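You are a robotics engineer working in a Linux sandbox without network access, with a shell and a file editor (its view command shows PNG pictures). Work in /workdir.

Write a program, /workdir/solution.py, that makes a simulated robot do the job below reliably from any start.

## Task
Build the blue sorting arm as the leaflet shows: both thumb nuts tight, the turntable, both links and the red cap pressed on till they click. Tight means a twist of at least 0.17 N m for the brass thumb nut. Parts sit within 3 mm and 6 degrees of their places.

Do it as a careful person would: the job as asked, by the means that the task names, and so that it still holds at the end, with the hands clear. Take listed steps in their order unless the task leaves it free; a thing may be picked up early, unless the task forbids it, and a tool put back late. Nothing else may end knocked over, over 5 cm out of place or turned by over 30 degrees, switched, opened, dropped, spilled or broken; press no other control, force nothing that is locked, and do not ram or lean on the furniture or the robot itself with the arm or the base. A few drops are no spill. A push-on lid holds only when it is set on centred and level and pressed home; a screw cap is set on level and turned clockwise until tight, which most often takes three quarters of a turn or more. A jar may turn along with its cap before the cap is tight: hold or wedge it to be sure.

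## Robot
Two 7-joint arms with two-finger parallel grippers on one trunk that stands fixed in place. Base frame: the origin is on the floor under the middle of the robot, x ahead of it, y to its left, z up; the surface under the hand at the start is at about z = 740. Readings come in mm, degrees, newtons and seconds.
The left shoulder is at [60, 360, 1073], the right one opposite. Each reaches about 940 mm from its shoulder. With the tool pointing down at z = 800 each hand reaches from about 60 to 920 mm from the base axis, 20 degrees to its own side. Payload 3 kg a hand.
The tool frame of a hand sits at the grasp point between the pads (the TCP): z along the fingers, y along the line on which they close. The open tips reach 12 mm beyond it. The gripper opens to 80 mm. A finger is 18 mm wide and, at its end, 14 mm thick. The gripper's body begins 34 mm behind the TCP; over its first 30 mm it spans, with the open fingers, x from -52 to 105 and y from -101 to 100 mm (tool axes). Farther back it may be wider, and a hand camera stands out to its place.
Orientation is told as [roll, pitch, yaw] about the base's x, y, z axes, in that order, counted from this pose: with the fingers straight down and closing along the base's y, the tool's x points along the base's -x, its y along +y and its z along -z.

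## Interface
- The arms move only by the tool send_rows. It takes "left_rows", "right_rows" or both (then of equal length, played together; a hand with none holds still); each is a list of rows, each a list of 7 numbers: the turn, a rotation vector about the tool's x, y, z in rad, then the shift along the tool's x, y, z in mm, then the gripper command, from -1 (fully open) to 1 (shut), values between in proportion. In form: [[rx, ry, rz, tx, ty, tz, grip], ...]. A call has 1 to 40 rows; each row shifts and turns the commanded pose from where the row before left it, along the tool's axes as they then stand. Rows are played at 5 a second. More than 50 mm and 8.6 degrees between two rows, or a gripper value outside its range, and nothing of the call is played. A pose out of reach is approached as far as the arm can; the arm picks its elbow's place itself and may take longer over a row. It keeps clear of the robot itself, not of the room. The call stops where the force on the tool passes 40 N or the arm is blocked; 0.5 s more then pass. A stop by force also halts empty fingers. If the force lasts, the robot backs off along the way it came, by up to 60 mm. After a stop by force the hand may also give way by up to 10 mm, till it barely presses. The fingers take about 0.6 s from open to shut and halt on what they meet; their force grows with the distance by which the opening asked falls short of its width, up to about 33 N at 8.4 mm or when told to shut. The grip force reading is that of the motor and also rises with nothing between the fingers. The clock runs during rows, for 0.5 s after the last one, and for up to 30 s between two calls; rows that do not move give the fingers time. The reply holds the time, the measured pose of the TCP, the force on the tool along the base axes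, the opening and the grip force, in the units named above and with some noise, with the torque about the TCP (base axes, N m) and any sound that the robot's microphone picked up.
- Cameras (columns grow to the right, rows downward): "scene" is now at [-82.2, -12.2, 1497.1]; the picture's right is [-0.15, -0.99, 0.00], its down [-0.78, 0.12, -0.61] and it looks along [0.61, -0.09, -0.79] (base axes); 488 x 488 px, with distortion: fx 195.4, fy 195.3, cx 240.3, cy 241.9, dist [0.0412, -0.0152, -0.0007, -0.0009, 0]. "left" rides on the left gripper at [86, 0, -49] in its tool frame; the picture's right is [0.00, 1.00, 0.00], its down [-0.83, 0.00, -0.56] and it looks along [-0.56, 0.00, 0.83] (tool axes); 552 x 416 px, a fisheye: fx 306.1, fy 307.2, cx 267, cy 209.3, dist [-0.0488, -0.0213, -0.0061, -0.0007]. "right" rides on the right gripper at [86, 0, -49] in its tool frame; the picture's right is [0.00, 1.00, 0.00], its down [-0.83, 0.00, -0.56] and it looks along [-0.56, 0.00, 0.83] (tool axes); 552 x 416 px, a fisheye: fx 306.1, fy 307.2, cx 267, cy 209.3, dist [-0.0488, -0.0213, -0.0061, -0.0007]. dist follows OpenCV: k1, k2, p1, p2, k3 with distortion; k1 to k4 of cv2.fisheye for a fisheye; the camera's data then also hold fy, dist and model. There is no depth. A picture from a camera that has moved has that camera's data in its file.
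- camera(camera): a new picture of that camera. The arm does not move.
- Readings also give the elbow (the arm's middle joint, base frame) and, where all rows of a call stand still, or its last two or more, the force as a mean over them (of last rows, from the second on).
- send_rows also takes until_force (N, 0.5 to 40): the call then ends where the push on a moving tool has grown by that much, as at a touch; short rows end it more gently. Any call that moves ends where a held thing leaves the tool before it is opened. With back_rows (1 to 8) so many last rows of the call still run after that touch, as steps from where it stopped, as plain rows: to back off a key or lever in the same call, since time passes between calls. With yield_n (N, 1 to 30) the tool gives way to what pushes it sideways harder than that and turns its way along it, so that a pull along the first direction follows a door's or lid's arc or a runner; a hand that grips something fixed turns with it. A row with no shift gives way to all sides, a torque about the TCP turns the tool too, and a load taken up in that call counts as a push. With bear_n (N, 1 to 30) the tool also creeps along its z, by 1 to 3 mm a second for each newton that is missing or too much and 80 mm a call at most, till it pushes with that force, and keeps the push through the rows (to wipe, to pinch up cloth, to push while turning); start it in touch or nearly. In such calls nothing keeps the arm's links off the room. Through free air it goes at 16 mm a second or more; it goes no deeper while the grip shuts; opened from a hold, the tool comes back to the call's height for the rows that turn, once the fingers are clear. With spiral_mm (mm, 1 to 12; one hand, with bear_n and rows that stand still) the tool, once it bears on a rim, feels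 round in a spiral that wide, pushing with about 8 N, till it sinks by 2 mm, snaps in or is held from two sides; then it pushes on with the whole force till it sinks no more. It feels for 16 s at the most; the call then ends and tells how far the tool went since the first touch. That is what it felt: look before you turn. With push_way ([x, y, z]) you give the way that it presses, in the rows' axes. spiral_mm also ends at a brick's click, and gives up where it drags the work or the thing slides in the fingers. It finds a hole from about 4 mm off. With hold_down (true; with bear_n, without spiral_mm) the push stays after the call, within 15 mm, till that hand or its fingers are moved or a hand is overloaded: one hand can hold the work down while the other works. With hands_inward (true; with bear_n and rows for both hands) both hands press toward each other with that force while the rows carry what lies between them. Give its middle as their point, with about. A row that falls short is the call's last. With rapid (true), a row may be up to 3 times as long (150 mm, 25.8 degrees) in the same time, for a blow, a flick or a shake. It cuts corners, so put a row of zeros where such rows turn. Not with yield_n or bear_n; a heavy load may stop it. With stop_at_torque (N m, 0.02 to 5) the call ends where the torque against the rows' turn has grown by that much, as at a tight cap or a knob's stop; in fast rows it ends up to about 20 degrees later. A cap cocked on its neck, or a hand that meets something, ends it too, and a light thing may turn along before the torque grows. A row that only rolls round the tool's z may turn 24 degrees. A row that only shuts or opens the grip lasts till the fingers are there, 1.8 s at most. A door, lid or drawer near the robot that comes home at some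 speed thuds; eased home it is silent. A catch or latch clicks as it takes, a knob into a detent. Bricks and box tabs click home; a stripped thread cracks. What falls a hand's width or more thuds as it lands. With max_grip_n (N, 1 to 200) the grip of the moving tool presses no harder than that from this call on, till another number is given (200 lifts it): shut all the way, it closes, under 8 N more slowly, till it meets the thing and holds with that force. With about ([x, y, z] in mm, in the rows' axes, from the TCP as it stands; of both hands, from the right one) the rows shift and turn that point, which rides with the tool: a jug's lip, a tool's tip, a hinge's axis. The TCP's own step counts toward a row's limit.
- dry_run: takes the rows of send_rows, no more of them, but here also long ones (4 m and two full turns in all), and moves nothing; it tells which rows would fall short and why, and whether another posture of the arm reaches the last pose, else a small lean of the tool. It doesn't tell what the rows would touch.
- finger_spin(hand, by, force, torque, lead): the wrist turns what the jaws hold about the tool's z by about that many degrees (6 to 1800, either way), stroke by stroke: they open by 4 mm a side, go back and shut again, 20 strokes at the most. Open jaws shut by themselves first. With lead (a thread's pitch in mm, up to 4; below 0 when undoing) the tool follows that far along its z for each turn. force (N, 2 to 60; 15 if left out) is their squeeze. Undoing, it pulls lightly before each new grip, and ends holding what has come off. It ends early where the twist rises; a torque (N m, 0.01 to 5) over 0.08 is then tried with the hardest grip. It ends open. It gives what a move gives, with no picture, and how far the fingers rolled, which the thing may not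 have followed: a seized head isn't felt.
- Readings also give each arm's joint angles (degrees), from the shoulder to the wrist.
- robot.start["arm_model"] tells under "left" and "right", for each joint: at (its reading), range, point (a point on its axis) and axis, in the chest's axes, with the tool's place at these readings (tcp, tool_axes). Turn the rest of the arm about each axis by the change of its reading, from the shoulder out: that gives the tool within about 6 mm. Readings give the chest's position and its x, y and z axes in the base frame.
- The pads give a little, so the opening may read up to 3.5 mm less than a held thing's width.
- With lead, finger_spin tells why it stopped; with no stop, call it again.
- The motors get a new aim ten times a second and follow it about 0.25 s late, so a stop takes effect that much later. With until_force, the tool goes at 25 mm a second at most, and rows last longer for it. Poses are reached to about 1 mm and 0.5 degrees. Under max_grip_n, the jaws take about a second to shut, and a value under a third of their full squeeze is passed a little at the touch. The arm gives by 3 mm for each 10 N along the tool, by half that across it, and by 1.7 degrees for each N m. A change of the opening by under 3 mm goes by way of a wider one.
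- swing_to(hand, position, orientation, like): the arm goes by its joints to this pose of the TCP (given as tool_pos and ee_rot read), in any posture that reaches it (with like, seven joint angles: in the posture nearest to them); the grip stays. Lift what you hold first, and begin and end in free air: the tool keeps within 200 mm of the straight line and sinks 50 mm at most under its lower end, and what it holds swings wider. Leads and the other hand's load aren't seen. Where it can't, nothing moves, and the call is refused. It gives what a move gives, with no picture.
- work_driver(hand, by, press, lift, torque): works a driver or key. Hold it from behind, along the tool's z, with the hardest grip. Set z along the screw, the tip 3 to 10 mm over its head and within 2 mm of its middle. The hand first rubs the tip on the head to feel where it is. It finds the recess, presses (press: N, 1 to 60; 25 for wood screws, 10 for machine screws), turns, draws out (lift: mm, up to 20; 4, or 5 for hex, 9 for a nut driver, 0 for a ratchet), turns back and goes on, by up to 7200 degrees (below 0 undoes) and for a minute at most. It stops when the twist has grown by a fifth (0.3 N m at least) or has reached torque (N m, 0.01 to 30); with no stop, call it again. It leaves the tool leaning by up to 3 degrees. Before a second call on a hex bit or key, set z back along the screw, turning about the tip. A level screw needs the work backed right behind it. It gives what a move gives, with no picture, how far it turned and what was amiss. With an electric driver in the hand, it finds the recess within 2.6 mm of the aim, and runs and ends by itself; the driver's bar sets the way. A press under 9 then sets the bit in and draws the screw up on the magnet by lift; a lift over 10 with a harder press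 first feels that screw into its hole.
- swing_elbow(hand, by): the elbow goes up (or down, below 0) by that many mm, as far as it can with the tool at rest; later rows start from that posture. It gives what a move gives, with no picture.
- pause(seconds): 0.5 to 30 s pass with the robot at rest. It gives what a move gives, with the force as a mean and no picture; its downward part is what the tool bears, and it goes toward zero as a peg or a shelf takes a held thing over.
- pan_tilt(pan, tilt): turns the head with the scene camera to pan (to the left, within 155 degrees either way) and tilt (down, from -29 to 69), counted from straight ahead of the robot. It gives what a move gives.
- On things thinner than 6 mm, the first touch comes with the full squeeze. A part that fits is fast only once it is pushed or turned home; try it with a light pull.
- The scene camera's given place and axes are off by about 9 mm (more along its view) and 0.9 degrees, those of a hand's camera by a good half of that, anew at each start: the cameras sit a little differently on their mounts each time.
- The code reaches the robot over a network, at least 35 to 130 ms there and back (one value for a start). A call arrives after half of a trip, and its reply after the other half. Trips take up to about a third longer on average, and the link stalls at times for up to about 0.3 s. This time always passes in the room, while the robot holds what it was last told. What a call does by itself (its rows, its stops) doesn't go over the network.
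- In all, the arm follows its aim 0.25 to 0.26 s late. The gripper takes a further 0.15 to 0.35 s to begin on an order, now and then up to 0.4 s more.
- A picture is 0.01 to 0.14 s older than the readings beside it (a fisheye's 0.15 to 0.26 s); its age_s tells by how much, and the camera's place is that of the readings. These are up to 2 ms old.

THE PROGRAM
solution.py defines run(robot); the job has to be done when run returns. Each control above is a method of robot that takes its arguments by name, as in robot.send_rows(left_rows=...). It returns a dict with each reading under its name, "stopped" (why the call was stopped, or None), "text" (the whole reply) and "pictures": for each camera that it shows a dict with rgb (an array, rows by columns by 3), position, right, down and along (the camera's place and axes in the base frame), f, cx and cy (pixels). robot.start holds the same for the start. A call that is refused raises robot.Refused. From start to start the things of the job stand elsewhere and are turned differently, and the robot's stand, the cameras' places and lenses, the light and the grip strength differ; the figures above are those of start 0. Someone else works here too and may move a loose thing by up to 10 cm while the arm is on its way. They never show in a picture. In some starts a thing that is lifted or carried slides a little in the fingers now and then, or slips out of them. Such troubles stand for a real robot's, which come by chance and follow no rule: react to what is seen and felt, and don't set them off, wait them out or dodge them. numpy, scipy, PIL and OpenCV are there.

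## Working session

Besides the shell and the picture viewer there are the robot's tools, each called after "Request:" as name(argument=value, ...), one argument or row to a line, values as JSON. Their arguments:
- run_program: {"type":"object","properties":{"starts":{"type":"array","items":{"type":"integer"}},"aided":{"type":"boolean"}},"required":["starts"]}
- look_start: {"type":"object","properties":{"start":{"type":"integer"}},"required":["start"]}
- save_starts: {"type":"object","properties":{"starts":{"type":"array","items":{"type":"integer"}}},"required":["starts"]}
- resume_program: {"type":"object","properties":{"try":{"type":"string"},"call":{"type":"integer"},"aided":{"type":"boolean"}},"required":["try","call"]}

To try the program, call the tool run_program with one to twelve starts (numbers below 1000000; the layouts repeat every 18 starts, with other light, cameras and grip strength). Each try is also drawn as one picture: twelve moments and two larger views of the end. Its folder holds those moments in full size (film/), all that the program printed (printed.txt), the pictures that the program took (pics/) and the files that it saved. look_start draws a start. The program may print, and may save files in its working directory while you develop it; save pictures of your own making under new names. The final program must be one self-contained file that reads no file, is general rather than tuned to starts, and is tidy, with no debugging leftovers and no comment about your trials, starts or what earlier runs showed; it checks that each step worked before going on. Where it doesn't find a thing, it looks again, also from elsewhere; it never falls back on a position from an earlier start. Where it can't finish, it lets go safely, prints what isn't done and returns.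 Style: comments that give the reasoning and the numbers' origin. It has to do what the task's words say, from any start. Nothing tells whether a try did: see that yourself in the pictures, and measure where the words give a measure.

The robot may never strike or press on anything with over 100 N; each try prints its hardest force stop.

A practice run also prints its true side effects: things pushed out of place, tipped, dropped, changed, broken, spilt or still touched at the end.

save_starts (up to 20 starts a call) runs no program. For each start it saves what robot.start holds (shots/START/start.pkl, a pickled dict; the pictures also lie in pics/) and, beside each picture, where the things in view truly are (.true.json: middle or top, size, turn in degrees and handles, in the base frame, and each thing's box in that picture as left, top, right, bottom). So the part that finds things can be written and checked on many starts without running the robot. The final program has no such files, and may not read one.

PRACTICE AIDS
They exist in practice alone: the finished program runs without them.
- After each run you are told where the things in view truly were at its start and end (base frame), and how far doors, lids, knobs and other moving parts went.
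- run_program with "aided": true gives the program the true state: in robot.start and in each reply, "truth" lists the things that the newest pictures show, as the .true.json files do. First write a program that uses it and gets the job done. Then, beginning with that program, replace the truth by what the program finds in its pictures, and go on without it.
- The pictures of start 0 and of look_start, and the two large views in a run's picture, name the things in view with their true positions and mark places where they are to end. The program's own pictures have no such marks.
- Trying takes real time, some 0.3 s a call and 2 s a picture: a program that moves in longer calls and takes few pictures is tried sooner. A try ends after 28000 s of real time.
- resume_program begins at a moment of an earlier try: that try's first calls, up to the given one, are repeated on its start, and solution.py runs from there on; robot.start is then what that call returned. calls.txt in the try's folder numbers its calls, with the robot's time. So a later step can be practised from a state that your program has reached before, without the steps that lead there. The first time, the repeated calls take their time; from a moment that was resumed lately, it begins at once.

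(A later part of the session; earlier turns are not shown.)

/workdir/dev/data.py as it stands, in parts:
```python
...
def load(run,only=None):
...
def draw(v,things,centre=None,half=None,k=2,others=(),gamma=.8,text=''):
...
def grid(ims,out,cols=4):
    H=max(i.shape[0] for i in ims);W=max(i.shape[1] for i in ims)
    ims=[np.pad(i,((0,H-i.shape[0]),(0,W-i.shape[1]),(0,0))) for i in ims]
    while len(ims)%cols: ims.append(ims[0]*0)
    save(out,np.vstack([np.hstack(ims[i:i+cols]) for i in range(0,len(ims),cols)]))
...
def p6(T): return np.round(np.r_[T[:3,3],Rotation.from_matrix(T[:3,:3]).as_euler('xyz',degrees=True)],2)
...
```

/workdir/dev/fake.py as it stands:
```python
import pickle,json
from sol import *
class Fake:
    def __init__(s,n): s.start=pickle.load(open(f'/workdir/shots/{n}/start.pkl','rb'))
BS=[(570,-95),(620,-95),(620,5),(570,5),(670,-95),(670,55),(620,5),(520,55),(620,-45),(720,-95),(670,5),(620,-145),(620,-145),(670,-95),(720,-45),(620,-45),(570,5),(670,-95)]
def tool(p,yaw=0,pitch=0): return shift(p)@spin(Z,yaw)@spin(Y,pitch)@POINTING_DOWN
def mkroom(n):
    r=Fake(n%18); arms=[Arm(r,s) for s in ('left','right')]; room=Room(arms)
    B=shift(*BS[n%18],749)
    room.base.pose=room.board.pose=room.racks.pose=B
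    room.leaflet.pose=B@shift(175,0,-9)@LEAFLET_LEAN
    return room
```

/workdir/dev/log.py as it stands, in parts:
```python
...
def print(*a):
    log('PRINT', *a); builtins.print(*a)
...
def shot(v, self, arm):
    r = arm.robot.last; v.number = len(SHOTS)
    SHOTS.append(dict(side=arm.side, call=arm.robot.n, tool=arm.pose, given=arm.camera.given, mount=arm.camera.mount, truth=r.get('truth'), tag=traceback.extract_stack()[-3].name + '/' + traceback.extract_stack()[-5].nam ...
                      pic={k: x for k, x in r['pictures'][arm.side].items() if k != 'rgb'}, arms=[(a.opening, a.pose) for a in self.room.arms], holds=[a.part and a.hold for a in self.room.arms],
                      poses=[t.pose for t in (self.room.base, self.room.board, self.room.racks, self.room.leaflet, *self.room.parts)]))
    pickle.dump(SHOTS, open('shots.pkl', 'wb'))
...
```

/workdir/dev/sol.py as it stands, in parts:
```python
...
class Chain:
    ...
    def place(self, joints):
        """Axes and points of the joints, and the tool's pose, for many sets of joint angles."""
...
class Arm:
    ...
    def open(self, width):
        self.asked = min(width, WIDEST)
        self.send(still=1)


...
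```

Request:
run_program(
  starts=[23,28,34,25],
)

```text
start 23: the program ran to its end; ended at 50 s after 52 calls; force stops 0; side effects: none; picture: runs/021_start23/film.png
truly, at the start (base frame, mm): large servo middle [432.0, 178.0, 750.0], turned -4.0 degrees; white clamp plate middle [515.0, 290.0, 759.0], turned -90.0 degrees; blue side plate middle [730.0, 355.0, 778.0], turned -90.0 degrees; small servo middle [650.0, 348.0, 763.0], turned -180.0 degrees; blue side plate middle [730.0, 300.0, 778.0], turned -90.0 degrees; small servo middle [650.0, 268.0, 763.0], turned 0.0 degrees; blue bridge middle [472.0, -218.0, 757.0], turned 132.0 degrees; round electromagnet middle [607.0, -278.0, 780.0], turned -2.0 degrees; wooden magnet head middle [576.0, -198.0, 764.0], turned 134.0 degrees; blue forearm middle [701.0, -180.0, 786.0], turned -90.0 degrees; brass thumb nut middle [671.0, 183.0, 756.0], turned -160.0 degrees; brass thumb nut middle [733.0, 411.0, 747.0], turned 114.0 degrees; blue turntable middle [520.0, -90.0, 759.0], turned -90.0 degrees; blue forked link middle [745.0, 240.0, 791.0], turned -180.0 degrees; blue forked link middle [745.0, 190.0, 791.0], turned 0.0 degrees; red end cap middle [572.0, -249.0, 756.0], turned -68.0 degrees
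truly, at the end (base frame, mm): large servo middle [432.0, 178.0, 750.0], turned -4.0 degrees; white clamp plate middle [515.0, 290.0, 759.0], turned -90.0 degrees; blue side plate middle [730.0, 355.0, 778.0], turned -90.0 degrees; small servo middle [650.0, 348.0, 763.0], turned -180.0 degrees; blue side plate middle [730.0, 300.0, 778.0], turned -90.0 degrees; small servo middle [650.0, 268.0, 763.0], turned 0.0 degrees; blue bridge middle [472.0, -218.0, 757.0], turned 132.0 degrees; round electromagnet middle [607.0, -278.0, 780.0], turned -2.0 degrees; wooden magnet head middle [576.0, -198.0, 764.0], turned 134.0 degrees; blue forearm middle [701.0, -180.0, 786.0], turned -90.0 degrees; brass thumb nut middle [671.0, 183.0, 756.0], turned -160.0 degrees; brass thumb nut middle [733.0, 411.0, 747.0], turned 114.0 degrees; blue turntable middle [520.0, -90.0, 759.0], turned -90.0 degrees; blue forked link middle [745.0, 240.0, 791.0], turned -180.0 degrees; blue forked link middle [745.0, 190.0, 791.0], turned 0.0 degrees; red end cap middle [572.0, -249.0, 756.0], turned -68.0 degrees
lf.room.other(arm))
    ~~~~~~~~~^^^^^^^^^^^^^^^^^^^^^^
  File "solution.py", line 2107, in park
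    if not arm.near(pointing(place), 30, 10) and not self.room.travel(arm, pointing(place)): raise Trouble('park')
                                                     ~~~~~~~~~~~~~~~~^^^^^^^^^^^^^^^^^^^^^^
  File "solution.py", line 892, in travel
    raise Trouble(f'the {arm.side} hand was stopped on its way ({arm.stopped or "out of reach"})')
<run_path>.Trouble: the right hand was stopped on its way (stopped in row 2 (right hand): the arm was blocked; the commanded pose is now the measured one)

start 28: the program ran to its end; ended at 50 s after 54 calls; force stops 0; side effects: none; picture: runs/021_start28/film.png
truly, at the start (base frame, mm): large servo middle [667.0, -113.0, 773.0], turned 42.0 degrees; white clamp plate middle [515.0, 240.0, 759.0], turned -90.0 degrees; blue side plate middle [730.0, 305.0, 778.0], turned -90.0 degrees; small servo middle [650.0, 298.0, 763.0], turned -180.0 degrees; blue side plate middle [730.0, 250.0, 778.0], turned -90.0 degrees; small servo middle [650.0, 218.0, 763.0], turned 0.0 degrees; blue bridge middle [503.0, -260.0, 757.0], turned 28.0 degrees; round electromagnet middle [459.0, -339.0, 772.0], turned -81.0 degrees; wooden magnet head middle [452.0, -166.0, 759.0], turned -126.0 degrees; blue forearm middle [701.0, -230.0, 786.0], turned -90.0 degrees; brass thumb nut middle [461.0, 160.0, 749.0], turned 145.0 degrees; brass thumb nut middle [574.0, 412.0, 747.0], turned -28.0 degrees; blue turntable middle [520.0, -140.0, 759.0], turned -90.0 degrees; blue forked link middle [745.0, 190.0, 791.0], turned -180.0 degrees; blue forked link middle [745.0, 140.0, 791.0], turned 0.0 degrees; red end cap middle [823.0, -173.0, 747.0], turned 60.0 degrees
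truly, at the end (base frame, mm): large servo middle [667.0, -113.0, 773.0], turned 42.0 degrees; white clamp plate middle [515.0, 240.0, 759.0], turned -90.0 degrees; blue side plate middle [730.0, 305.0, 778.0], turned -90.0 degrees; small servo middle [650.0, 298.0, 763.0], turned -180.0 degrees; blue side plate middle [730.0, 250.0, 778.0], turned -90.0 degrees; small servo middle [650.0, 218.0, 763.0], turned 0.0 degrees; blue bridge middle [503.0, -260.0, 757.0], turned 28.0 degrees; round electromagnet middle [459.0, -339.0, 772.0], turned -81.0 degrees; wooden magnet head middle [452.0, -166.0, 759.0], turned -126.0 degrees; blue forearm middle [701.0, -230.0, 786.0], turned -90.0 degrees; brass thumb nut middle [461.0, 160.0, 749.0], turned 145.0 degrees; brass thumb nut middle [574.0, 412.0, 747.0], turned -28.0 degrees; blue turntable middle [520.0, -140.0, 759.0], turned -90.0 degrees; blue forked link middle [745.0, 190.0, 791.0], turned -180.0 degrees; blue forked link middle [745.0, 140.0, 791.0], turned 0.0 degrees; red end cap middle [823.0, -173.0, 747.0], turned 60.0 degrees
~~^^^^^^^^^^^^^^^^^^^^^^
  File "solution.py", line 2107, in park
    if not arm.near(pointing(place), 30, 10) and not self.room.travel(arm, pointing(place)): raise Trouble('park')
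                                                     ~~~~~~~~~~~~~~~~^^^^^^^^^^^^^^^^^^^^^^
  File "solution.py", line 892, in travel
    raise Trouble(f'the {arm.side} hand was stopped on its way ({arm.stopped or "out of reach"})')
<run_path>.Trouble: the right hand was stopped on its way (stopped in row 2 (right hand): the arm was blocked (forearm on something outside); the commanded pose is now the measured one)

start 34: the program ran to its end; ended at 93 s after 108 calls; force stops 0; side effects: none; picture: runs/021_start34/film.png
truly, at the start (base frame, mm): large servo middle [433.0, 391.0, 764.0], turned 27.0 degrees; white clamp plate middle [415.0, 240.0, 759.0], turned -90.0 degrees; blue side plate middle [630.0, 305.0, 778.0], turned -90.0 degrees; small servo middle [550.0, 298.0, 763.0], turned -180.0 degrees; blue side plate middle [630.0, 250.0, 778.0], turned -90.0 degrees; small servo middle [550.0, 217.0, 763.0], turned 0.0 degrees; blue bridge middle [469.0, -334.0, 757.0], turned -9.0 degrees; round electromagnet middle [355.0, 16.0, 772.0], turned -112.0 degrees; wooden magnet head middle [574.0, -136.0, 764.0], turned 96.0 degrees; blue forearm middle [601.0, -230.0, 786.0], turned -90.0 degrees; brass thumb nut middle [556.0, 353.0, 751.0], turned 163.0 degrees; brass thumb nut middle [487.0, 163.0, 756.0], turned 26.0 degrees; blue turntable middle [376.0, -137.0, 759.0], turned -93.0 degrees; blue forked link middle [645.0, 190.0, 791.0], turned -180.0 degrees; blue forked link middle [645.0, 140.0, 791.0], turned 0.0 degrees; red end cap middle [357.0, 142.0, 748.0], turned -85.0 degrees
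truly, at the end (base frame, mm): large servo middle [433.0, 391.0, 764.0], turned 27.0 degrees; white clamp plate middle [415.0, 240.0, 759.0], turned -90.0 degrees; blue side plate middle [630.0, 305.0, 778.0], turned -90.0 degrees; small servo middle [550.0, 298.0, 763.0], turned -180.0 degrees; blue side plate middle [630.0, 250.0, 778.0], turned -90.0 degrees; small servo middle [550.0, 217.0, 763.0], turned 0.0 degrees; blue bridge middle [469.0, -334.0, 757.0], turned -9.0 degrees; round electromagnet middle [355.0, 16.0, 772.0], turned -112.0 degrees; wooden magnet head middle [574.0, -136.0, 764.0], turned 96.0 degrees; blue forearm middle [601.0, -230.0, 786.0], turned -90.0 degrees; brass thumb nut middle [556.0, 353.0, 751.0], turned 163.0 degrees; brass thumb nut middle [487.0, 163.0, 756.0], turned 26.0 degrees; blue turntable middle [376.0, -137.0, 759.0], turned -93.0 degrees; blue forked link middle [645.0, 190.0, 791.0], turned -180.0 degrees; blue forked link middle [645.0, 140.0, 791.0], turned 0.0 degrees; red end cap middle [357.0, 142.0, 748.0], turned -85.0 degrees

start 25: the program ran to its end; ended at 98 s after 115 calls; force stops 0; side effects: none; picture: runs/021_start25/film.png
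truly, at the start (base frame, mm): large servo middle [454.0, 436.0, 750.0], turned 32.0 degrees; white clamp plate middle [365.0, 290.0, 759.0], turned -90.0 degrees; blue side plate middle [580.0, 355.0, 778.0], turned -90.0 degrees; small servo middle [500.0, 348.0, 763.0], turned 180.0 degrees; blue side plate middle [580.0, 300.0, 778.0], turned -90.0 degrees; small servo middle [500.0, 267.0, 763.0], turned 0.0 degrees; blue bridge middle [394.0, -258.0, 757.0], turned -96.0 degrees; round electromagnet middle [646.0, -110.0, 780.0], turned 135.0 degrees; wooden magnet head middle [326.0, 165.0, 764.0], turned -76.0 degrees; blue forearm middle [551.0, -180.0, 786.0], turned -90.0 degrees; brass thumb nut middle [309.0, 315.0, 749.0], turned -6.0 degrees; brass thumb nut middle [307.0, 101.0, 752.0], turned -88.0 degrees; blue turntable middle [324.0, -164.0, 759.0], turned -175.0 degrees; blue forked link middle [595.0, 240.0, 791.0], turned 180.0 degrees; blue forked link middle [595.0, 190.0, 791.0], turned 0.0 degrees; red end cap middle [307.0, -246.0, 747.0], turned 61.0 degrees
truly, at the end (base frame, mm): large servo middle [454.0, 436.0, 750.0], turned 32.0 degrees; white clamp plate middle [365.0, 290.0, 759.0], turned -90.0 degrees; blue side plate middle [580.0, 355.0, 778.0], turned -90.0 degrees; small servo middle [500.0, 348.0, 763.0], turned 180.0 degrees; blue side plate middle [580.0, 300.0, 778.0], turned -90.0 degrees; small servo middle [500.0, 267.0, 763.0], turned 0.0 degrees; blue bridge middle [394.0, -258.0, 757.0], turned -96.0 degrees; round electromagnet middle [646.0, -110.0, 780.0], turned 135.0 degrees; wooden magnet head middle [326.0, 165.0, 764.0], turned -76.0 degrees; blue forearm middle [551.0, -180.0, 786.0], turned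 -90.0 degrees; brass thumb nut middle [309.0, 315.0, 749.0], turned -6.0 degrees; brass thumb nut middle [307.0, 101.0, 752.0], turned -88.0 degrees; blue turntable middle [324.0, -164.0, 759.0], turned -175.0 degrees; blue forked link middle [595.0, 240.0, 791.0], turned 180.0 degrees; blue forked link middle [595.0, 190.0, 791.0], turned 0.0 degrees; red end cap middle [307.0, -246.0, 747.0], turned 61.0 degrees
```

```bash
cd /workdir; for n in 23 34; do grep -v "^ \|Trace\|Trouble" runs/021_start$n/log.txt | sed 's/  */ /g; s/\. / /g; s/\.\]/]/g' | cut -c1-170 | head -24; done; python3 - <<'E'
import pickle,numpy as np
np.set_printoptions(suppress=True,precision=0,linewidth=200)
J=pickle.load(open('runs/021_start23/joints.pkl','rb'))
for s,p,q,a in J[-30:]: print(s[0],p[:3,3].astype(int),np.degrees(q).round().astype(int))
E
```

```text
[ 5.6] left 9 [ 380 419 1081 0 0 0] [ 0 -42 -10 155 -7 67 -4] mine [-13 -41 2 155 1 67 -12] 
[ 7.7] right 5 [ 558 -200 1050 0 15 -0] [ 9 6 8 112 4 76 15] mine [ 16 6 0 113 4 77 15] 
[ 10.9] right 5 [ 625 -275 1049 0 15 0] [ 4 14 4 101 1 80 8] mine [ 8 14 0 101 2 80 7] 
[ 15.1] right 9 [ 664 -4 1051 -0 15 0] [22 42 11 59 0 93 31] mine [28 41 0 59 7 93 28] 
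[ 18.4] right 7 [670 -12 880 0 20 0] [21 53 10 64 1 81 28] mine [27 52 1 64 9 81 25] 
[ 24.4] right 12 [683 83 887 0 0 -60] [37 52 -3 67 3 61 94] mine [35 52 1 67 -0 61 95] 
[ 37.7] right 25 [700 58 884 0 -18 120] [ 8 58 35 67 -13 62 -86] mine [ 28 52 2 67 19 62 -100] 
[ 43.5] right 11 [591 -7 879 -0 -35 60] [ -5 33 40 127 17 -3 -53] mine [ 21 27 17 120 69 7 -93] 
[ 43.5] posture right [ -5 33 40 127 17 -3 -53]
[ 50.0] #52 {} [ 453.4 -268.8 1006.1] F [-0.4 -0.9 -0.4] o 80.1 stopped in row 2 (right hand): the arm was blocked 
[ 50.0] right 16 [ 453 -269 1006 10 -17 30] [-136 31 143 160 -5 33 -19] mine [ 11 -25 -1 159 25 36 -40] stopped in row 2 (right hand): the arm was blocked; the commanded 

[ 50.0] end, cpu 2 pictures 1
[ 3.0] left 8 [ 380 420 1080 -0 -0 -0] [ -2 -42 -8 155 -6 67 -6] mine [-14 -42 3 155 2 67 -13] 
[ 4.0] right 4 [ 559 -200 1050 -0 15 0] [ 12 5 5 113 4 76 15] mine [ 15 5 1 113 4 76 15] 
[ 7.0] right 5 [ 526 -322 1050 0 15 -0] [ 5 -4 -1 124 1 75 4] mine [ 2 -4 2 124 1 75 4] 
[ 10.9] right 9 [ 564 -53 1050 0 15 -0] [19 16 11 98 4 78 29] mine [28 16 1 98 7 79 27] 
[ 14.0] right 7 [569 -57 880 -0 20 0] [ 19 31 11 102 4 65 26] mine [ 27 31 2 102 9 66 23] 
[ 18.1] right 10 [584 38 887 0 0 -60] [ 38 31 -2 102 2 46 96] mine [ 35 31 2 102 -1 46 98] 
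[ 30.1] right 26 [600 8 882 -0 -18 120] [ -5 40 40 104 -9 45 -86] mine [ 28 32 3 103 22 47 -105] 
[ 34.1] right 10 [563 71 882 0 -18 180] [ 4 51 45 84 -23 72 -128] mine [ 36 41 2 85 10 69 -147] 
[ 34.1] posture right [ 4 51 45 84 -23 72 -128]
[ 46.2] right 26 [ 379 -420 1079 -0 0 0] [-44 -47 29 154 22 71 -30] mine [-13 -42 2 155 1 67 -12] 
[ 48.2] left 6 [ 521 337 1050 0 15 -0] [ 5 -4 -2 125 0 75 2] mine [ -0 -4 3 125 1 75 2] 
[ 52.2] left 9 [ 564 69 1050 -0 15 0] [ 18 15 11 100 5 78 27] mine [ 26 15 2 100 7 78 26] 
[ 55.3] left 7 [570 71 878 0 20 0] [ 18 31 10 103 4 64 25] mine [ 25 30 3 103 8 65 23] 
[ 59.5] left 10 [585 -22 885 -0 0 60] [ 38 30 -2 105 1 45 95] mine [ 33 30 4 105 -3 45 98] 
[ 71.4] left 26 [ 600 4 881 -0 -18 -120] [ -6 38 40 105 -8 45 -87] mine [ 27 31 3 104 22 47 -106] 
[ 77.5] left 13 [594 -18 879 -0 -35 160] [ 11 65 43 54 -25 104 -154] mine [ 31 58 3 55 5 101 -167] 
[ 77.5] posture left [ 11 65 43 54 -25 104 -154]
[ 92.6] left 32 [ 380 420 1080 -0 -0 0] [-42 -47 28 154 21 70 -29] mine [-14 -42 3 155 2 67 -13] 
[ 92.6] end, cpu 3 pictures 1
r [666 -11 965] [21 45 11 66  1 85 29]
r [669 -12 890] [21 51 10 65  1 81 28]
r [670 -12 879] [21 53 10 64  1 81 28]
r [673   4 880] [24 53  8 64  2 78 40]
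r [674  21 882] [27 52  6 65  2 75 52]
r [676  38 883] [30 52  3 66  2 71 63]
r [678  59 886] [34 51  0 67  2 67 78]
r [682  83 887] [37 52 -3 67  3 61 94]
r [684  81 887] [35 52  0 66  2 62 78]
r [685  80 887] [32 52  4 66  0 62 62]
r [687  77 886] [29 52  7 66 -1 62 46]
r [689  75 886] [27 53 10 66 -2 62 30]
r [690  73 886] [24 53 14 66 -4 62 14]
r [692  69 886] [21 54 17 66 -5 62 -2]
r [692  67 884] [ 18  54  21  67  -6  62 -18]
r [694  65 883] [ 16  55  24  67  -7  62 -34]
r [696  63 883] [ 14  56  27  66  -9  62 -50]
r [698  61 884] [ 11  57  31  66 -11  62 -66]
r [699  58 883] [  8  58  34  67 -12  62 -82]
r [700  58 883] [  8  58  35  67 -13  62 -86]
r [675  42 882] [ -4  51  41  89  -4  42 -83]
r [649  28 881] [-12  48  46 104   2  25 -77]
r [623  13 881] [-15  43  48 116   8  10 -69]
r [599  -3 879] [-10  36  44 125  14  -1 -57]
r [590  -7 879] [ -5  33  40 127  17  -3 -53]
r [569 -46 898] [-20  29  52 135  18  -3 -53]
r [ 538 -106  929] [-46  22  73 145  22   1 -53]
r [ 502 -176  960] [-94  18 113 154  19  13 -45]
r [ 467 -244  993] [-127   28  136  159   -2   27  -23]
r [ 453 -268 1006] [-136   31  143  160   -5   33  -19]
```

```bash
cd /workdir/dev; cat > j1.py <<'E'
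from data import *
from scipy.optimize import least_squares
D=[]
for n in (23,28,34,25):
    J=pickle.load(open(f'/workdir/runs/021_start{n}/joints.pkl','rb')); r=mkroom(n); 
    for a,b in zip(J,J[1:]):
        if a[0]==b[0]: D.append((r.arms[a[0]=='right'].chain,a[2],b[2],n,a[0]))
def jac(ch,q):
    axes,points,tool=ch.place(q[None]); return np.c_[np.cross(axes[0],tool[0,:3,3]-points[0])/1000,axes[0]].T,tool[0]
rows=[]
for ch,a,b,n,s in D:
    m=(a+b)/2; Jm,_=jac(ch,m); v=np.linalg.svd(Jm)[2][-1]; v*=np.sign(v[2]-v[0])
    rows.append((np.degrees(m),np.degrees(b-a),v,n,s))
for m,d,v,n,s in rows[:]:
    if n in (23,34) and s=='right': print(n,m.round().astype(int),d.round().astype(int),v.round(2),'null step %.1f'%(v@d))
E
python3 j1.py | sed 's/  */ /g' | awk 'NR<=48 || (NR>70 && NR%2==0)'
```

```text
23 [ 8 4 7 115 3 74 14] [ 2 3 2 -4 1 6 3] [-0.7 0.01 0.71 0. -0.05 -0. 0.04] null step 0.0
23 [ 7 9 6 108 3 78 12] [-4 7 -3 -9 -2 3 -6] [-0.68 0.01 0.72 0. -0.1 -0. 0.08] null step 0.1
23 [ 5 13 4 102 1 79 8] [-1 2 -1 -2 -1 1 -1] [-0.66 0.01 0.72 0. -0.15 -0. 0.11] null step -0.0
23 [ 7 16 5 98 1 80 12] [ 5 5 3 -7 0 1 8] [-0.64 0.02 0.73 0. -0.19 -0. 0.13] null step -0.0
23 [12 23 8 88 1 83 19] [ 5 8 2 -11 0 3 7] [-0.6 0.03 0.73 0. -0.26 -0.01 0.17] null step 0.1
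23 [17 32 10 74 1 87 26] [ 6 11 2 -17 -1 6 7] [-0.53 0.05 0.74 0. -0.36 -0. 0.2 ] null step 0.1
23 [21 39 11 63 0 92 30] [ 2 4 0 -7 0 3 1] [-0.46 0.05 0.74 0. -0.44 -0. 0.21] null step -0.1
23 [22 43 11 62 1 89 30] [-1 3 0 7 1 -8 -1] [-0.44 0.06 0.73 0. -0.47 -0. 0.22] null step -0.1
23 [21 48 10 66 1 83 29] [ 0 7 -1 -1 0 -4 -1] [-0.44 0.06 0.7 0. -0.5 -0.01 0.24] null step -0.2
23 [21 52 10 65 1 81 28] [ 0 1 0 -1 0 0 0] [-0.43 0.06 0.69 0. -0.53 -0.01 0.24] null step 0.0
23 [22 53 9 64 1 79 34] [ 3 0 -2 0 0 -3 12] [-0.42 0.05 0.69 0. -0.54 -0.01 0.24] null step -0.0
23 [25 52 7 65 2 76 46] [ 3 0 -2 1 0 -3 12] [-0.43 0.04 0.68 0. -0.54 -0.01 0.24] null step -0.1
23 [28 52 4 65 2 73 57] [ 3 0 -2 0 0 -3 12] [-0.43 0.02 0.68 0. -0.55 -0.01 0.25] null step 0.0
23 [32 52 2 66 2 69 71] [ 4 0 -3 1 0 -5 15] [-0.43 0.01 0.67 0. -0.56 -0.01 0.25] null step -0.1
23 [36 51 -1 67 2 64 86] [ 4 0 -3 0 1 -5 16] [-0.42 -0.01 0.66 0. -0.57 -0.01 0.25] null step 0.0
23 [36 52 -1 67 2 62 86] [ -3 0 3 -1 -1 1 -16] [-0.42 -0.01 0.65 0. -0.58 -0.01 0.26] null step -0.1
23 [33 52 2 66 1 62 70] [ -3 0 4 0 -1 0 -16] [-0.42 0.01 0.65 0. -0.58 -0. 0.26] null step -0.0
23 [31 52 5 66 0 62 54] [ -3 0 4 0 -1 0 -16] [-0.41 0.03 0.65 -0. -0.58 0. 0.26] null step -0.1
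23 [28 53 9 66 -1 62 38] [ -3 0 3 0 -1 0 -16] [-0.41 0.05 0.65 -0. -0.58 0.01 0.26] null step -0.1
23 [25 53 12 66 -3 62 22] [ -3 0 3 0 -1 0 -16] [-0.41 0.07 0.64 -0. -0.59 0.01 0.26] null step -0.1
23 [23 53 16 66 -4 62 6] [ -3 1 4 0 -1 0 -16] [-0.4 0.09 0.64 -0.01 -0.59 0.02 0.26] null step -0.1
23 [ 20 54 19 66 -5 62 -10] [ -3 0 3 1 -1 -1 -16] [-0.4 0.11 0.64 -0.01 -0.6 0.03 0.26] null step -0.1
23 [ 17 54 22 67 -7 62 -26] [ -3 1 3 0 -1 0 -16] [-0.39 0.13 0.63 -0.01 -0.6 0.04 0.27] null step -0.2
23 [ 15 55 26 66 -8 62 -42] [ -2 1 3 -1 -2 1 -16] [-0.38 0.15 0.63 -0.01 -0.61 0.04 0.27] null step -0.1
23 [ 12 56 29 66 -10 62 -58] [ -3 1 3 0 -2 0 -16] [-0.37 0.17 0.62 -0.02 -0.61 0.05 0.27] null step -0.1
23 [ 10 57 32 67 -11 62 -74] [ -3 1 3 0 -2 0 -16] [-0.35 0.19 0.61 -0.02 -0.62 0.06 0.27] null step -0.1
23 [ 8 58 35 67 -12 62 -84] [ 0 0 1 0 0 0 -4] [-0.34 0.21 0.61 -0.02 -0.63 0.07 0.27] null step -0.1
23 [ 2 55 38 78 -8 52 -84] [-11 -7 6 22 8 -20 3] [-0.36 0.23 0.55 -0.02 -0.64 0.05 0.32] null step 0.1
23 [ -8 49 44 96 -1 33 -80] [ -8 -3 5 15 6 -17 6] [-0.34 0.25 0.41 -0. -0.69 0.01 0.42] null step 2.5
23 [-13 45 47 110 5 18 -73] [ -3 -5 2 12 6 -15 8] [-0.28 0.21 0.26 0.01 -0.74 -0.02 0.52] null step 0.2
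23 [-12 39 46 121 11 4 -63] [ 5 -7 -4 9 7 -11 12] [-0.19 0.12 0.11 0.03 -0.76 -0.03 0.6 ] null step 0.5
23 [ -7 34 42 126 16 -2 -55] [ 4 -3 -4 2 2 -2 4] [-0.14 0.06 0.03 0.05 -0.76 -0.03 0.63] null step 0.1
23 [-13 31 46 131 18 -3 -53] [-15 -4 12 8 1 0 -1] [-0.13 0.05 0.01 0.05 -0.76 -0.03 0.63] null step 0.7
23 [-33 25 62 140 20 -1 -53] [-26 -7 21 10 4 4 0] [-0.13 0.08 0.01 0.06 -0.77 -0.04 0.62] null step 0.8
23 [-70 20 93 149 20 7 -49] [-48 -4 40 8 -3 11 8] [ 0.01 -0.18 0.11 -0.05 0.78 0.07 -0.59] null step -2.1
23 [-110 23 124 156 8 20 -34] [-33 10 23 5 -21 14 22] [-0.33 -0.2 0.44 -0.02 0.66 0.03 -0.47] null step -4.7
23 [-132 29 139 159 -4 30 -21] [-9 3 7 1 -2 7 4] [-0.43 -0.18 0.51 0.01 0.59 -0.02 -0.42] null step 3.7
34 [ 9 2 3 117 3 75 11] [-4 -7 -4 8 -1 -1 -7] [-0.7 0. 0.71 0. -0.02 -0. 0.02] null step 0.2
34 [ 6 -2 0 122 2 75 6] [-2 -2 -2 2 -1 0 -4] [-0.71 -0. 0.7 -0. 0.03 0. -0.02] null step 0.1
34 [ 7 -1 2 121 2 75 8] [ 5 4 5 -5 2 0 9] [-0.71 -0. 0.7 -0. 0.02 0. -0.01] null step 0.1
34 [ 12 4 6 115 4 76 16] [ 4 6 4 -8 1 1 8] [-0.7 0. 0.71 0. -0.04 -0. 0.04] null step 0.1
34 [ 16 11 10 105 4 77 24] [ 4 8 3 -11 0 2 8] [-0.67 0.02 0.72 0. -0.13 -0.01 0.1 ] null step 0.2
34 [19 16 11 99 4 78 28] [ 1 1 0 -1 0 0 1] [-0.65 0.03 0.73 0. -0.19 -0.01 0.13] null step -0.0
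34 [ 19 20 11 100 4 75 28] [ 0 6 0 3 0 -7 -1] [-0.63 0.04 0.72 0. -0.23 -0.02 0.16] null step 0.0
34 [ 19 26 11 102 4 69 27] [ 0 7 0 0 0 -5 -1] [-0.61 0.05 0.69 0. -0.32 -0.02 0.21] null step -0.0
34 [ 19 31 11 102 4 66 26] [ 0 1 0 0 0 -1 0] [-0.59 0.06 0.67 0.01 -0.37 -0.02 0.24] null step 0.0
34 [ 21 31 9 102 4 63 35] [ 5 0 -3 0 -1 -4 18] [-0.59 0.05 0.67 0. -0.38 -0.02 0.25] null step -0.1
34 [ 26 31 6 102 3 58 53] [ 5 0 -3 0 -1 -5 18] [-0.59 0.03 0.66 0. -0.4 -0.01 0.25] null step 0.0
34 [-21 -5 44 136 12 55 -80] [ -1 -10 -3 6 7 1 6] [-0.7 -0.05 0.7 -0. 0.09 0.02 -0.07] null step -0.5
34 [-26 -23 40 146 22 59 -66] [-1 -8 -4 4 2 3 8] [-0.63 -0.2 0.6 -0.03 0.33 0.11 -0.26] null step -1.0
34 [-32 -37 34 152 24 65 -49] [-4 -6 -3 2 -1 3 9] [-0.6 -0.23 0.54 -0.04 0.4 0.17 -0.34] null step -1.1
34 [-42 -46 30 154 23 70 -34] [-3 -2 -2 0 -1 1 6] [-0.59 -0.23 0.49 -0.04 0.42 0.18 -0.38] null step -0.8
```

```bash
cd /workdir
sed 's/  */ /g' runs/020_start33/log.txt | cut -c1-200 | head -70
```

```text
[ 56.0] base [619.8 -45.1 748.3 -0. -0.1 -0.1] leaflet [173.3 -24.1 -9. -0. 30. 3. ]
[ 56.0] large servo [475.5 66.8 747.1 -2. 0.1 76.1]
[ 56.0] left thumb nut [ 446.6 -107.5 747.5 0.8 -1.6 -60. ]
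[ 56.0] right thumb nut [417.3 0. 746.1 -50.1 9.7 107. ]
[ 56.0] turntable [ 430.6 -185.8 748.3 -0. 0. 117.1]
[ 56.0] bridge [ 419.6 -372.4 747.8 -7.8 9.2 140.4]
[ 56.0] electromagnet [455. -5. 748.2 -0.3 -0. 10. ]
[ 56.0] wooden head [ 504.9 -404.7 739. 1.9 0.6 -172.5]
[ 56.0] forearm [ 599.7 -280.6 757.1 0.3 -0.6 0.6]
[ 56.0] red cap [ 543.7 -228.1 747.9 1.1 0.4 -180. ]
[ 56.0] == large servo
[ 90.5] measure v14 large servo True 0.68 [475.4 66.1 748. -0. -0. 76.1] err [-0.2 -0.2 -1.3] tilt 0/0 yaw 76/76
[ 90.5] take left w 20.0 tcp [10. -0. 32.] tilt 0 yaw -104
[ 106.2] PRINT large servo: it slipped out of the fingers
[ 106.2] find [('large servo', array([478.1, 74.4, 818.7]))]
[ 152.6] measure v20 large servo False 0.42 None 
[ 168.6] measure v22 large servo False 0.41 None 
[ 174.8] measure v24 large servo True 0.62 [ 400. -162.3 835. -157.5 -27.3 79. ] err [ 42.6 -641.9 -225.9] tilt 145/3 yaw 79/180
[ 180.9] measure v26 large servo False 0.35 None 
[ 180.9] PRINT large servo: it is not to be seen
[ 180.9] find [('large servo', array([ 394.6, -141.9, 820.1]))]
[ 210.9] measure v31 large servo False 0.35 None 
[ 219.0] measure v33 large servo False 0.34 None 
[ 225.5] measure v35 large servo False 0.38 None 
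[ 267.2] measure v41 large servo False 0.50 None 
[ 277.8] measure v43 large servo False 0.35 None 
[ 291.0] measure v45 large servo False 0.34 None 
[ 291.0] PRINT large servo: it is not to be seen
[ 291.0] find [('large servo', array([374.9, 146.5, 766.8]))]
[ 322.7] measure v50 large servo False 0.32 None 
[ 329.9] measure v52 large servo True 0.60 [ 392.7 -67. 794.3 -149.5 25.7 104.3] err [ 10. 34.2 -44.4] tilt 141/5 yaw 104/20
[ 336.8] measure v54 large servo False 0.39 None 
[ 336.8] PRINT large servo: it is not to be seen
[ 336.8] find [('large servo', array([381. , -69.8, 771.6]))]
[ 382.2] measure v59 large servo False 0.47 None 
[ 389.7] measure v61 large servo False 0.38 None 
[ 396.4] measure v63 large servo False 0.32 None 
[ 436.2] measure v69 large servo False 0.47 None 
[ 453.1] measure v71 large servo False 0.48 None 
[ 459.9] #267 {} [662.2 206. 857. ] F [-0.9 1. 0. ] o 0.1 stopped in row 6 (left hand): the held thing left the tool 
[ 459.9] lag left 9 [33.5 18.3] [-38. 56. 64. 105. -64. 66. -24.]
[ 459.9] PRINT large servo: the left hand was stopped on its way (stopped in row 6 (left hand): the held thing left the tool; the commanded pose is now the measured one)
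[ 465.4] measure v74 large servo True 0.63 [705.4 221.3 748.5 -0. -0. 159.6] err [ 0.1 -0.2 -0.8] tilt 0/0 yaw 160/159
[ 465.4] take left w 54.0 tcp [10. 0. 36.2] tilt 0 yaw 70
[ 481.4] taken o 52.8 miss [-0.6 -0. 0. 0. -0. -0. ]
[ 492.0] hold v76 0.61 change [ 0.6 -0.3 0.1 0.8 1. 0.7] err [ 0.2 0.6 -0.1] tilt 1/0 yaw -1/0
[ 492.0] seat at [619.8 -45.1 756.3 -0. -0.1 -0.1] tilt 0
[ 499.8] #291 {'until_force': 3} [630.3 -45.4 806.5] F [ 1.7 0.6 -0.5] o 52.8 stopped in row 3 (left hand): touch 
[ 501.2] #292 {'bear_n': 6} [630.4 -45.5 806.4] F [0. 1.6 4.7] o 52.8 
[ 506.0] #293 {'bear_n': 6, 'spiral_mm': 3} [629. -43.9 793.6] F [ 0.5 -0.3 1. ] o 52.8 stopped in row 4 (left hand): it sank and bears again, or is held from 
[ 506.0] seated True [ 0.3 1.1 0.7 0.3 -1.8 0.2]
[ 514.9] verify v78 True 0.70 [ 0.1 -3.1 -0.9 -2.4 -0.3 0.3] err [-0.4 -1.7 -1.8] tilt 2/0 yaw 0/0 base [619.7 -44.7 -0. ]
[ 514.9] == clamp plate
[ 520.6] measure v80 clamp plate True 0.84 [464.5 190.1 756.7 0.1 -0.3 -0.1] err [-0.5 0. 0.2] tilt 0/0 yaw -0/0
[ 520.6] take left w 36.0 tcp [ 0. 0. 14.] tilt 0 yaw -90
[ 535.8] taken o 35.5 miss [ 0.5 -0. 0.1 0. -0. 0. ]
[ 539.6] #318 {} [619.1 -44.4 849.1] F [ 0.4 -0.3 0. ] o 0.4 stopped in row 16 (left hand): the held thing left the tool 
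[ 540.8] PRINT clamp plate: it slipped out of the fingers
[ 540.8] find [('clamp plate', array([619.1, -43.7, 837.6]))]
[ 593.2] measure v86 clamp plate True 0.85 [ 584.6 -46. 756.9 -0.2 -0.6 -176.8] err [-0.4 -0. 0.4] tilt 1/0 yaw -177/3
[ 598.6] measure v88 clamp plate True 0.91 [ 585.5 -45.7 756. -0. 0. -176.9] err [ 0.5 0.3 -0.5] tilt 0/0 yaw -177/3
[ 598.6] PRINT clamp plate: there is no grip on it
[ 605.2] measure v90 clamp plate True 0.65 [ 584.5 -46.5 757.7 0.3 -0. -177. ] err [-0.5 -0.5 1.2] tilt 0/0 yaw -177/3
[ 605.2] PRINT clamp plate: there is no grip on it
[ 612.9] measure v92 clamp plate True 0.87 [584.9 -46.2 756.9 0.2 0.7 3.2] err [-0.1 -0.2 0.4] tilt 1/0 yaw 3/3
[ 612.9] PRINT clamp plate: there is no grip on it
[ 620.4] measure v94 clamp plate True 0.85 [ 584.8 -45.9 757.1 -0.2 -0.6 -176.8] err [-0.2 0.1 0.6] tilt 1/0 yaw -177/3
[ 620.4] PRINT clamp plate: there is no grip on it
[ 628.0] measure v96 clamp plate True 0.90 [585.2 -45.9 756. -0. 0. 3.1] err [ 0.2 0.1 -0.5] tilt 0/0 yaw 3/3
[ 628.0] PRINT clamp plate: there is no grip on it
```

```bash
cd /workdir; awk '/== left thumb/,0' runs/020_start35/log.txt | sed 's/  */ /g' | cut -c1-180 | head -42
```

```text
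[ 198.6] == left thumb nut
[ 206.7] measure v28 left thumb nut True 0.75 [511.5 -86.9 748.8 0. 0.9 16.2] err [ 0.6 0.1 -0.1] tilt 1/0 yaw 16/70
[ 206.7] take right w 24.5 tcp [ 2.1 -0. 17.1] tilt 14 yaw 16
[ 231.0] taken o 24.0 miss [-0.5 0. 0.1 -0. 0.1 -0. ]
[ 236.2] hold v30 0.71 change [-0.5 -0.1 0.7 0.1 -0.7 -0. ] err [ 1.3 0.9 -1. ] tilt 1/1 yaw -120/129
[ 236.2] seat at [ 669.6 -39. 803.2 0. 0. -119.9] tilt 15
[ 244.1] #165 {'until_force': 3} [667.9 -42. 827.3] F [-0.8 -0.7 0.7] o 22.5 stopped in row 3 (right hand): touch 
[ 245.4] #166 {'bear_n': 6} [668.1 -42. 827.2] F [-0.4 -0.2 4.8] o 22.5 
[ 248.3] #167 {'bear_n': 6, 'spiral_mm': 3} [668.8 -40.4 821. ] F [ 0.5 0.8 -0.1] o 22.5 stopped in row 4 (right hand): it sank and bears again, or is held fro 
[ 248.3] seated True [-1.5 0. 0.1 -0.2 0. -0. ]
[ 256.7] verify v32 True 0.81 [ 0.6 0.1 6.5 0.9 -1.2 -0. ] err [-0.1 -0.1 -0.4] tilt 1/0 yaw 0/129 base [669.5 -95.1 0.1]
[ 333.1] #187 {'by': 1080} [669.5 -39.1 814.9] F [0. 0. 0.1] o 35.8 1060.0
[ 393.2] #188 {'by': 1080} [669.4 -38.5 811.8] F [ 0.7 0.9 -0.2] o 36.9 900.0
[ 458.3] #189 {'by': np.float64(853.7477109211704)} [669. -37.9 813.2] F [ 0.3 -0.5 -0.4] o 36.7 854.0
[ 527.9] #190 {'by': 1080} [669.2 -35.3 814.3] F [-0.3 -0.2 0.4] o 37.9 950.0
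[ 594.0] #191 {'by': 1080} [668.3 -35.5 815.1] F [ 0.1 -0.2 0.8] o 37.3 900.0
[ 660.8] #192 {'by': 1080} [668.1 -34. 815.3] F [-0.1 -0.4 -0.9] o 37.6 900.0
[ 726.9] #193 {'by': 1080} [667.6 -34.3 816.1] F [ 0.2 -1.1 0. ] o 37.7 900.0
[ 794.3] #194 {'by': 1080} [667.3 -33.9 819.3] F [0.2 0.3 0.5] o 36.9 900.0
[ 860.3] #195 {'by': 1080} [666.8 -33.2 819.9] F [ 0.4 1. -0.1] o 36.7 900.0
[ 897.2] #196 {'by': 1080} [666.5 -32.8 820.5] F [-0.3 0. 0.5] o 36.3 the twist at the wrist rose to the torque asked for 268.0
[ 906.1] verify v35 False 0.57 [-0.8 4.7 -2.2 0.5 0.7 0. ] err [ 2.7 -1.2 -3.2] tilt 1/0 yaw -1/104 base [668.5 -94.9 -0.8]
[ 906.1] PRINT left thumb nut: it is tight, but not down on the clamp plate
[ 914.3] measure v37 left thumb nut True 0.80 [666. -32.3 797.3 -0. 1.2 -93.7] err [-0. 0.6 -0.6] tilt 1/0 yaw -94/104
[ 914.3] take right w 24.5 tcp [-0. -0. 19.4] tilt 1 yaw 116
[ 936.6] #219 {'until_force': 12} [663.3 -31.7 825.6] F [ 0.6 5.1 -5.8] o 23.6 stopped in row 5 (right hand): touch 
[ 944.4] PRINT left thumb nut: it is caught on something
[ 950.9] measure v40 left thumb nut False 0.42 None 
[ 950.9] PRINT left thumb nut: it is not to be seen
[ 950.9] find [('left thumb nut', array([663.8, -32.1, 813.1]))]
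[ 985.1] measure v45 left thumb nut True 0.55 [663.6 -29.9 797.5 -0. 0.5 53.1] err [-0.4 -0.8 -0.4] tilt 0/0 yaw 53/105
[ 992.9] measure v47 left thumb nut True 0.64 [664.4 -29.7 797.2 -0. 2.9 177.3] err [ 0. -0.7 -0.7] tilt 3/0 yaw 177/105
[ 992.9] take left w 24.5 tcp [-0. 0. 19.4] tilt 3 yaw -63
[1015.5] #273 {'until_force': 12} [663.5 -28.5 821.9] F [ 1.9 2.3 -6.3] o 23.3 stopped in row 5 (left hand): touch 
[1023.4] PRINT left thumb nut: it is caught on something
[1028.7] measure v50 left thumb nut True 0.41 [663.9 -26.6 798.2 -0. 4. -16.8] err [-0.6 0.2 0.2] tilt 4/0 yaw -17/105
[1028.7] take right w 24.5 tcp [-0. 0. 17.4] tilt 4 yaw -47
[1054.6] #304 {'until_force': 12} [663.1 -27. 820.5] F [ 0.8 4.7 -7.4] o 22.6 stopped in row 5 (right hand): touch 
[1062.9] PRINT left thumb nut: it is caught on something
[1068.5] measure v53 left thumb nut True 0.66 [662.2 -26.3 797.9 0. 0.6 -84.4] err [-0.8 -0.3 -0. ] tilt 1/0 yaw -84/106
[1068.5] take right w 24.5 tcp [-0. 0. 13.4] tilt 1 yaw 156
[1091.3] #328 {'until_force': 12} [660.5 -26.3 818.2] F [ 0. 3. -7.8] o 24.1 stopped in row 5 (right hand): touch 
```

```bash
cd /workdir; for d in runs/019_start19 runs/020_start{18,21,22,24,27,32}; do echo -n "$d: "; grep "'by'" $d/log.txt | sed "s/.*} \[//; s/\] F.* o / o/; s/the twist.*for/TIGHT/; s/  */ /g" | tr '\n' '|'; echo; done; grep -h "rolled" runs/010*/printed.txt | head -8 | cut -c1-700
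```

```text
runs/019_start19: 619.6 -38.3 814.7 o37.8 1060.0|619.3 -38. 813.7 o36.0 900.0|618.7 -38.3 813.7 o36.3 TIGHT 286.0| 619.9 -149.5 816.5 o36.1 1080.0| 620. -149.5 814.1 o36.1 890.0| 619.5 -149.3 814.2 o36.7 TIGHT 216.0|
runs/020_start18: 569.5 -38.3 815.9 o35.6 1070.0|569.3 -38.2 814.9 o35.8 900.0|569.2 -38.1 813.9 o36.4 TIGHT 234.0| 569.5 -150.7 815.1 o38.0 1080.0| 569.6 -150.6 813.6 o35.6 900.0| 569.4 -150.2 813.1 o36.7 TIGHT 301.0|
runs/020_start21: 569.5 61.6 816. o35.7 1070.0|569. 62.5 814. o35.7 900.0|568.9 62.2 815.9 o36.7 TIGHT 386.0|569.1 -50. 814.5 o36.8 1070.0|569. -50.4 812.3 o36.0 900.0|568.6 -50.4 812.8 o36.9 TIGHT 286.0|
runs/020_start22: 670.1 -39.4 814.7 o37.9 1050.0|669.4 -38.8 813.3 o35.9 900.0|669.3 -38.2 812.9 o35.8 TIGHT 260.0| 669.3 -151.1 815.3 o37.8 1070.0| 669.4 -150.7 813.6 o36.1 900.0| 668.9 -151.3 812.4 o36.2 TIGHT 234.0|
runs/020_start24: 619.3 61.5 815.2 o39.0 1080.0|618.9 61.8 813.7 o37.8 910.0|618.5 61.8 813.6 o36.4 TIGHT 149.0|620. -50.5 814.8 o38.4 1060.0|619.6 -50.8 812.6 o38.9 900.0|619.2 -51.3 813.1 o36.6 TIGHT 241.0|
runs/020_start27: 719.8 -38.8 814.6 o35.9 1010.0|719.6 -38.6 811.7 o35.9 900.0|720.1 -38.6 811.2 o36.6 578.0|720.5 -38.1 810.8 o36.8 TIGHT 357.0| 719.3 -150.4 816. o36.9 1070.0| 718.9 -151. 814.9 o35.9 900.0| 718.8 -151. 813.9 o35.5 TIGHT 223.0|
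runs/020_start32: 719.8 11.2 815.6 o37.8 1080.0|719.5 11.1 814.9 o38.0 900.0|719. 11.1 814.9 o36.5 TIGHT 577.0| 719.7 -100.2 814.8 o38.8 1080.0| 719.6 -101.3 812.8 o38.8 910.0| 719.2 -101.4 812.3 o38.0 TIGHT 268.0|
--
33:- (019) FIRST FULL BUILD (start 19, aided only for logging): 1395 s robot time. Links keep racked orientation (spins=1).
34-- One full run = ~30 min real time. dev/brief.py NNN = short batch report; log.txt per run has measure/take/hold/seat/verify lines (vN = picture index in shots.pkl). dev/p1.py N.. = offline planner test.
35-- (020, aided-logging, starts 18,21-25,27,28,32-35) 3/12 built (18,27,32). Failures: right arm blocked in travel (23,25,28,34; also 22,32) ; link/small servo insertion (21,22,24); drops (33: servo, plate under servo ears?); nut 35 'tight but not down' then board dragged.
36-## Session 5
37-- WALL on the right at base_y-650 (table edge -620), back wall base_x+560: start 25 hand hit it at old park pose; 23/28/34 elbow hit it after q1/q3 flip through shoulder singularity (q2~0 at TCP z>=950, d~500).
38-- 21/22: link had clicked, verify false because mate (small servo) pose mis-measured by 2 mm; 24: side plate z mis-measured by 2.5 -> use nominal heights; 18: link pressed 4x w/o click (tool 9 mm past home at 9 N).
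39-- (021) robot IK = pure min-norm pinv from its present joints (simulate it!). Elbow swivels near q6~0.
```

```bash
cd /workdir/dev; cat > t1.py <<'E'
from data import *
V=load('020_start35',only=[31,32,33,34,35])
ims=[]
for i in (31,32,33,34,35):
    v=V[i]; t=min([t for t in v.truth if 'nut' in t['name']],key=lambda t:abs(t['centre'][2]-806)); print(i,t['centre'],t['yaw'],t['tilt'],[ (t['name'],t['centre'],t['yaw']) for t in v.truth if 'clamp' in t['name'] or 'large' in t['name']], p6(v.tool))
    ims.append(draw(v,[],t['centre'],70,3))
V=load('020_start33',only=[15,16,17,18,74,88])
for i in (15,16,17,18):
    v=V[i]; print(i,[ (t['centre'],t['yaw'],t['tilt']) for t in v.truth if 'large' in t['name']], v.shot['arms'][0][0],v.side)
ims.append(draw(V[88],[],(585,-46,760),140,1.5))
grid(ims,'/workdir/v/a.png',3)
grid([draw(V[i],[],k=1) for i in (15,16,17,18)],'/workdir/v/b.png',2)
E
python3 t1.py; sed -n 1,400p ../runs/020_start33/calls.txt | awk '$2>100 && $2<110'
```

```text
31 [670.0, -39.0, 811.0] 39.0 0 [('large servo', [680.0, -95.0, 781.0], -89.0), ('white clamp plate', [669.0, -95.0, 796.0], -90.0)] [ 668.7  -44.7  908.3 -179.7   17.8 -100. ]
32 [670.0, -39.0, 811.0] 39.0 0 [('large servo', [680.0, -95.0, 781.0], -89.0), ('white clamp plate', [669.0, -95.0, 796.0], -90.0)] [701.7   4.1 895.  180.    0.2 -59.8]
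33 [670.0, -39.0, 811.0] 39.0 0 [('large servo', [680.0, -95.0, 781.0], -89.0), ('white clamp plate', [669.0, -95.0, 796.0], -90.0)] [ 669.9  -38.9  873.  -179.9    0.3 -120.1]
34 [666.0, -33.0, 805.0] 14.0 0 [('large servo', [677.0, -89.0, 781.0], -89.0), ('white clamp plate', [667.0, -89.0, 796.0], -89.0)] [697.8 -85.1 891.5 179.9 -20.2 120.3]
35 [666.0, -33.0, 805.0] 14.0 0 [('large servo', [677.0, -89.0, 781.0], -89.0), ('white clamp plate', [667.0, -89.0, 796.0], -89.0)] [662.7   9.9 898.5 179.9  18.2 180. ]
15 [([478.0, 76.0, 773.0], -14.0, 0)] 28.6 left
16 [([475.0, 78.0, 892.0], -10.0, 2)] 4.7 left
17 [([487.0, 2.0, 878.0], -90.0, 2)] 4.7 left
18 [([577.0, 99.0, 853.0], -31.0, 35)] 4.7 left
61 101.1 s send_rows
62 102.3 s send_rows
63 103.3 s send_rows
64 106.2 s send_rows
65 106.4 s dry_run
66 108.6 s send_rows
67 109.6 s send_rows
```

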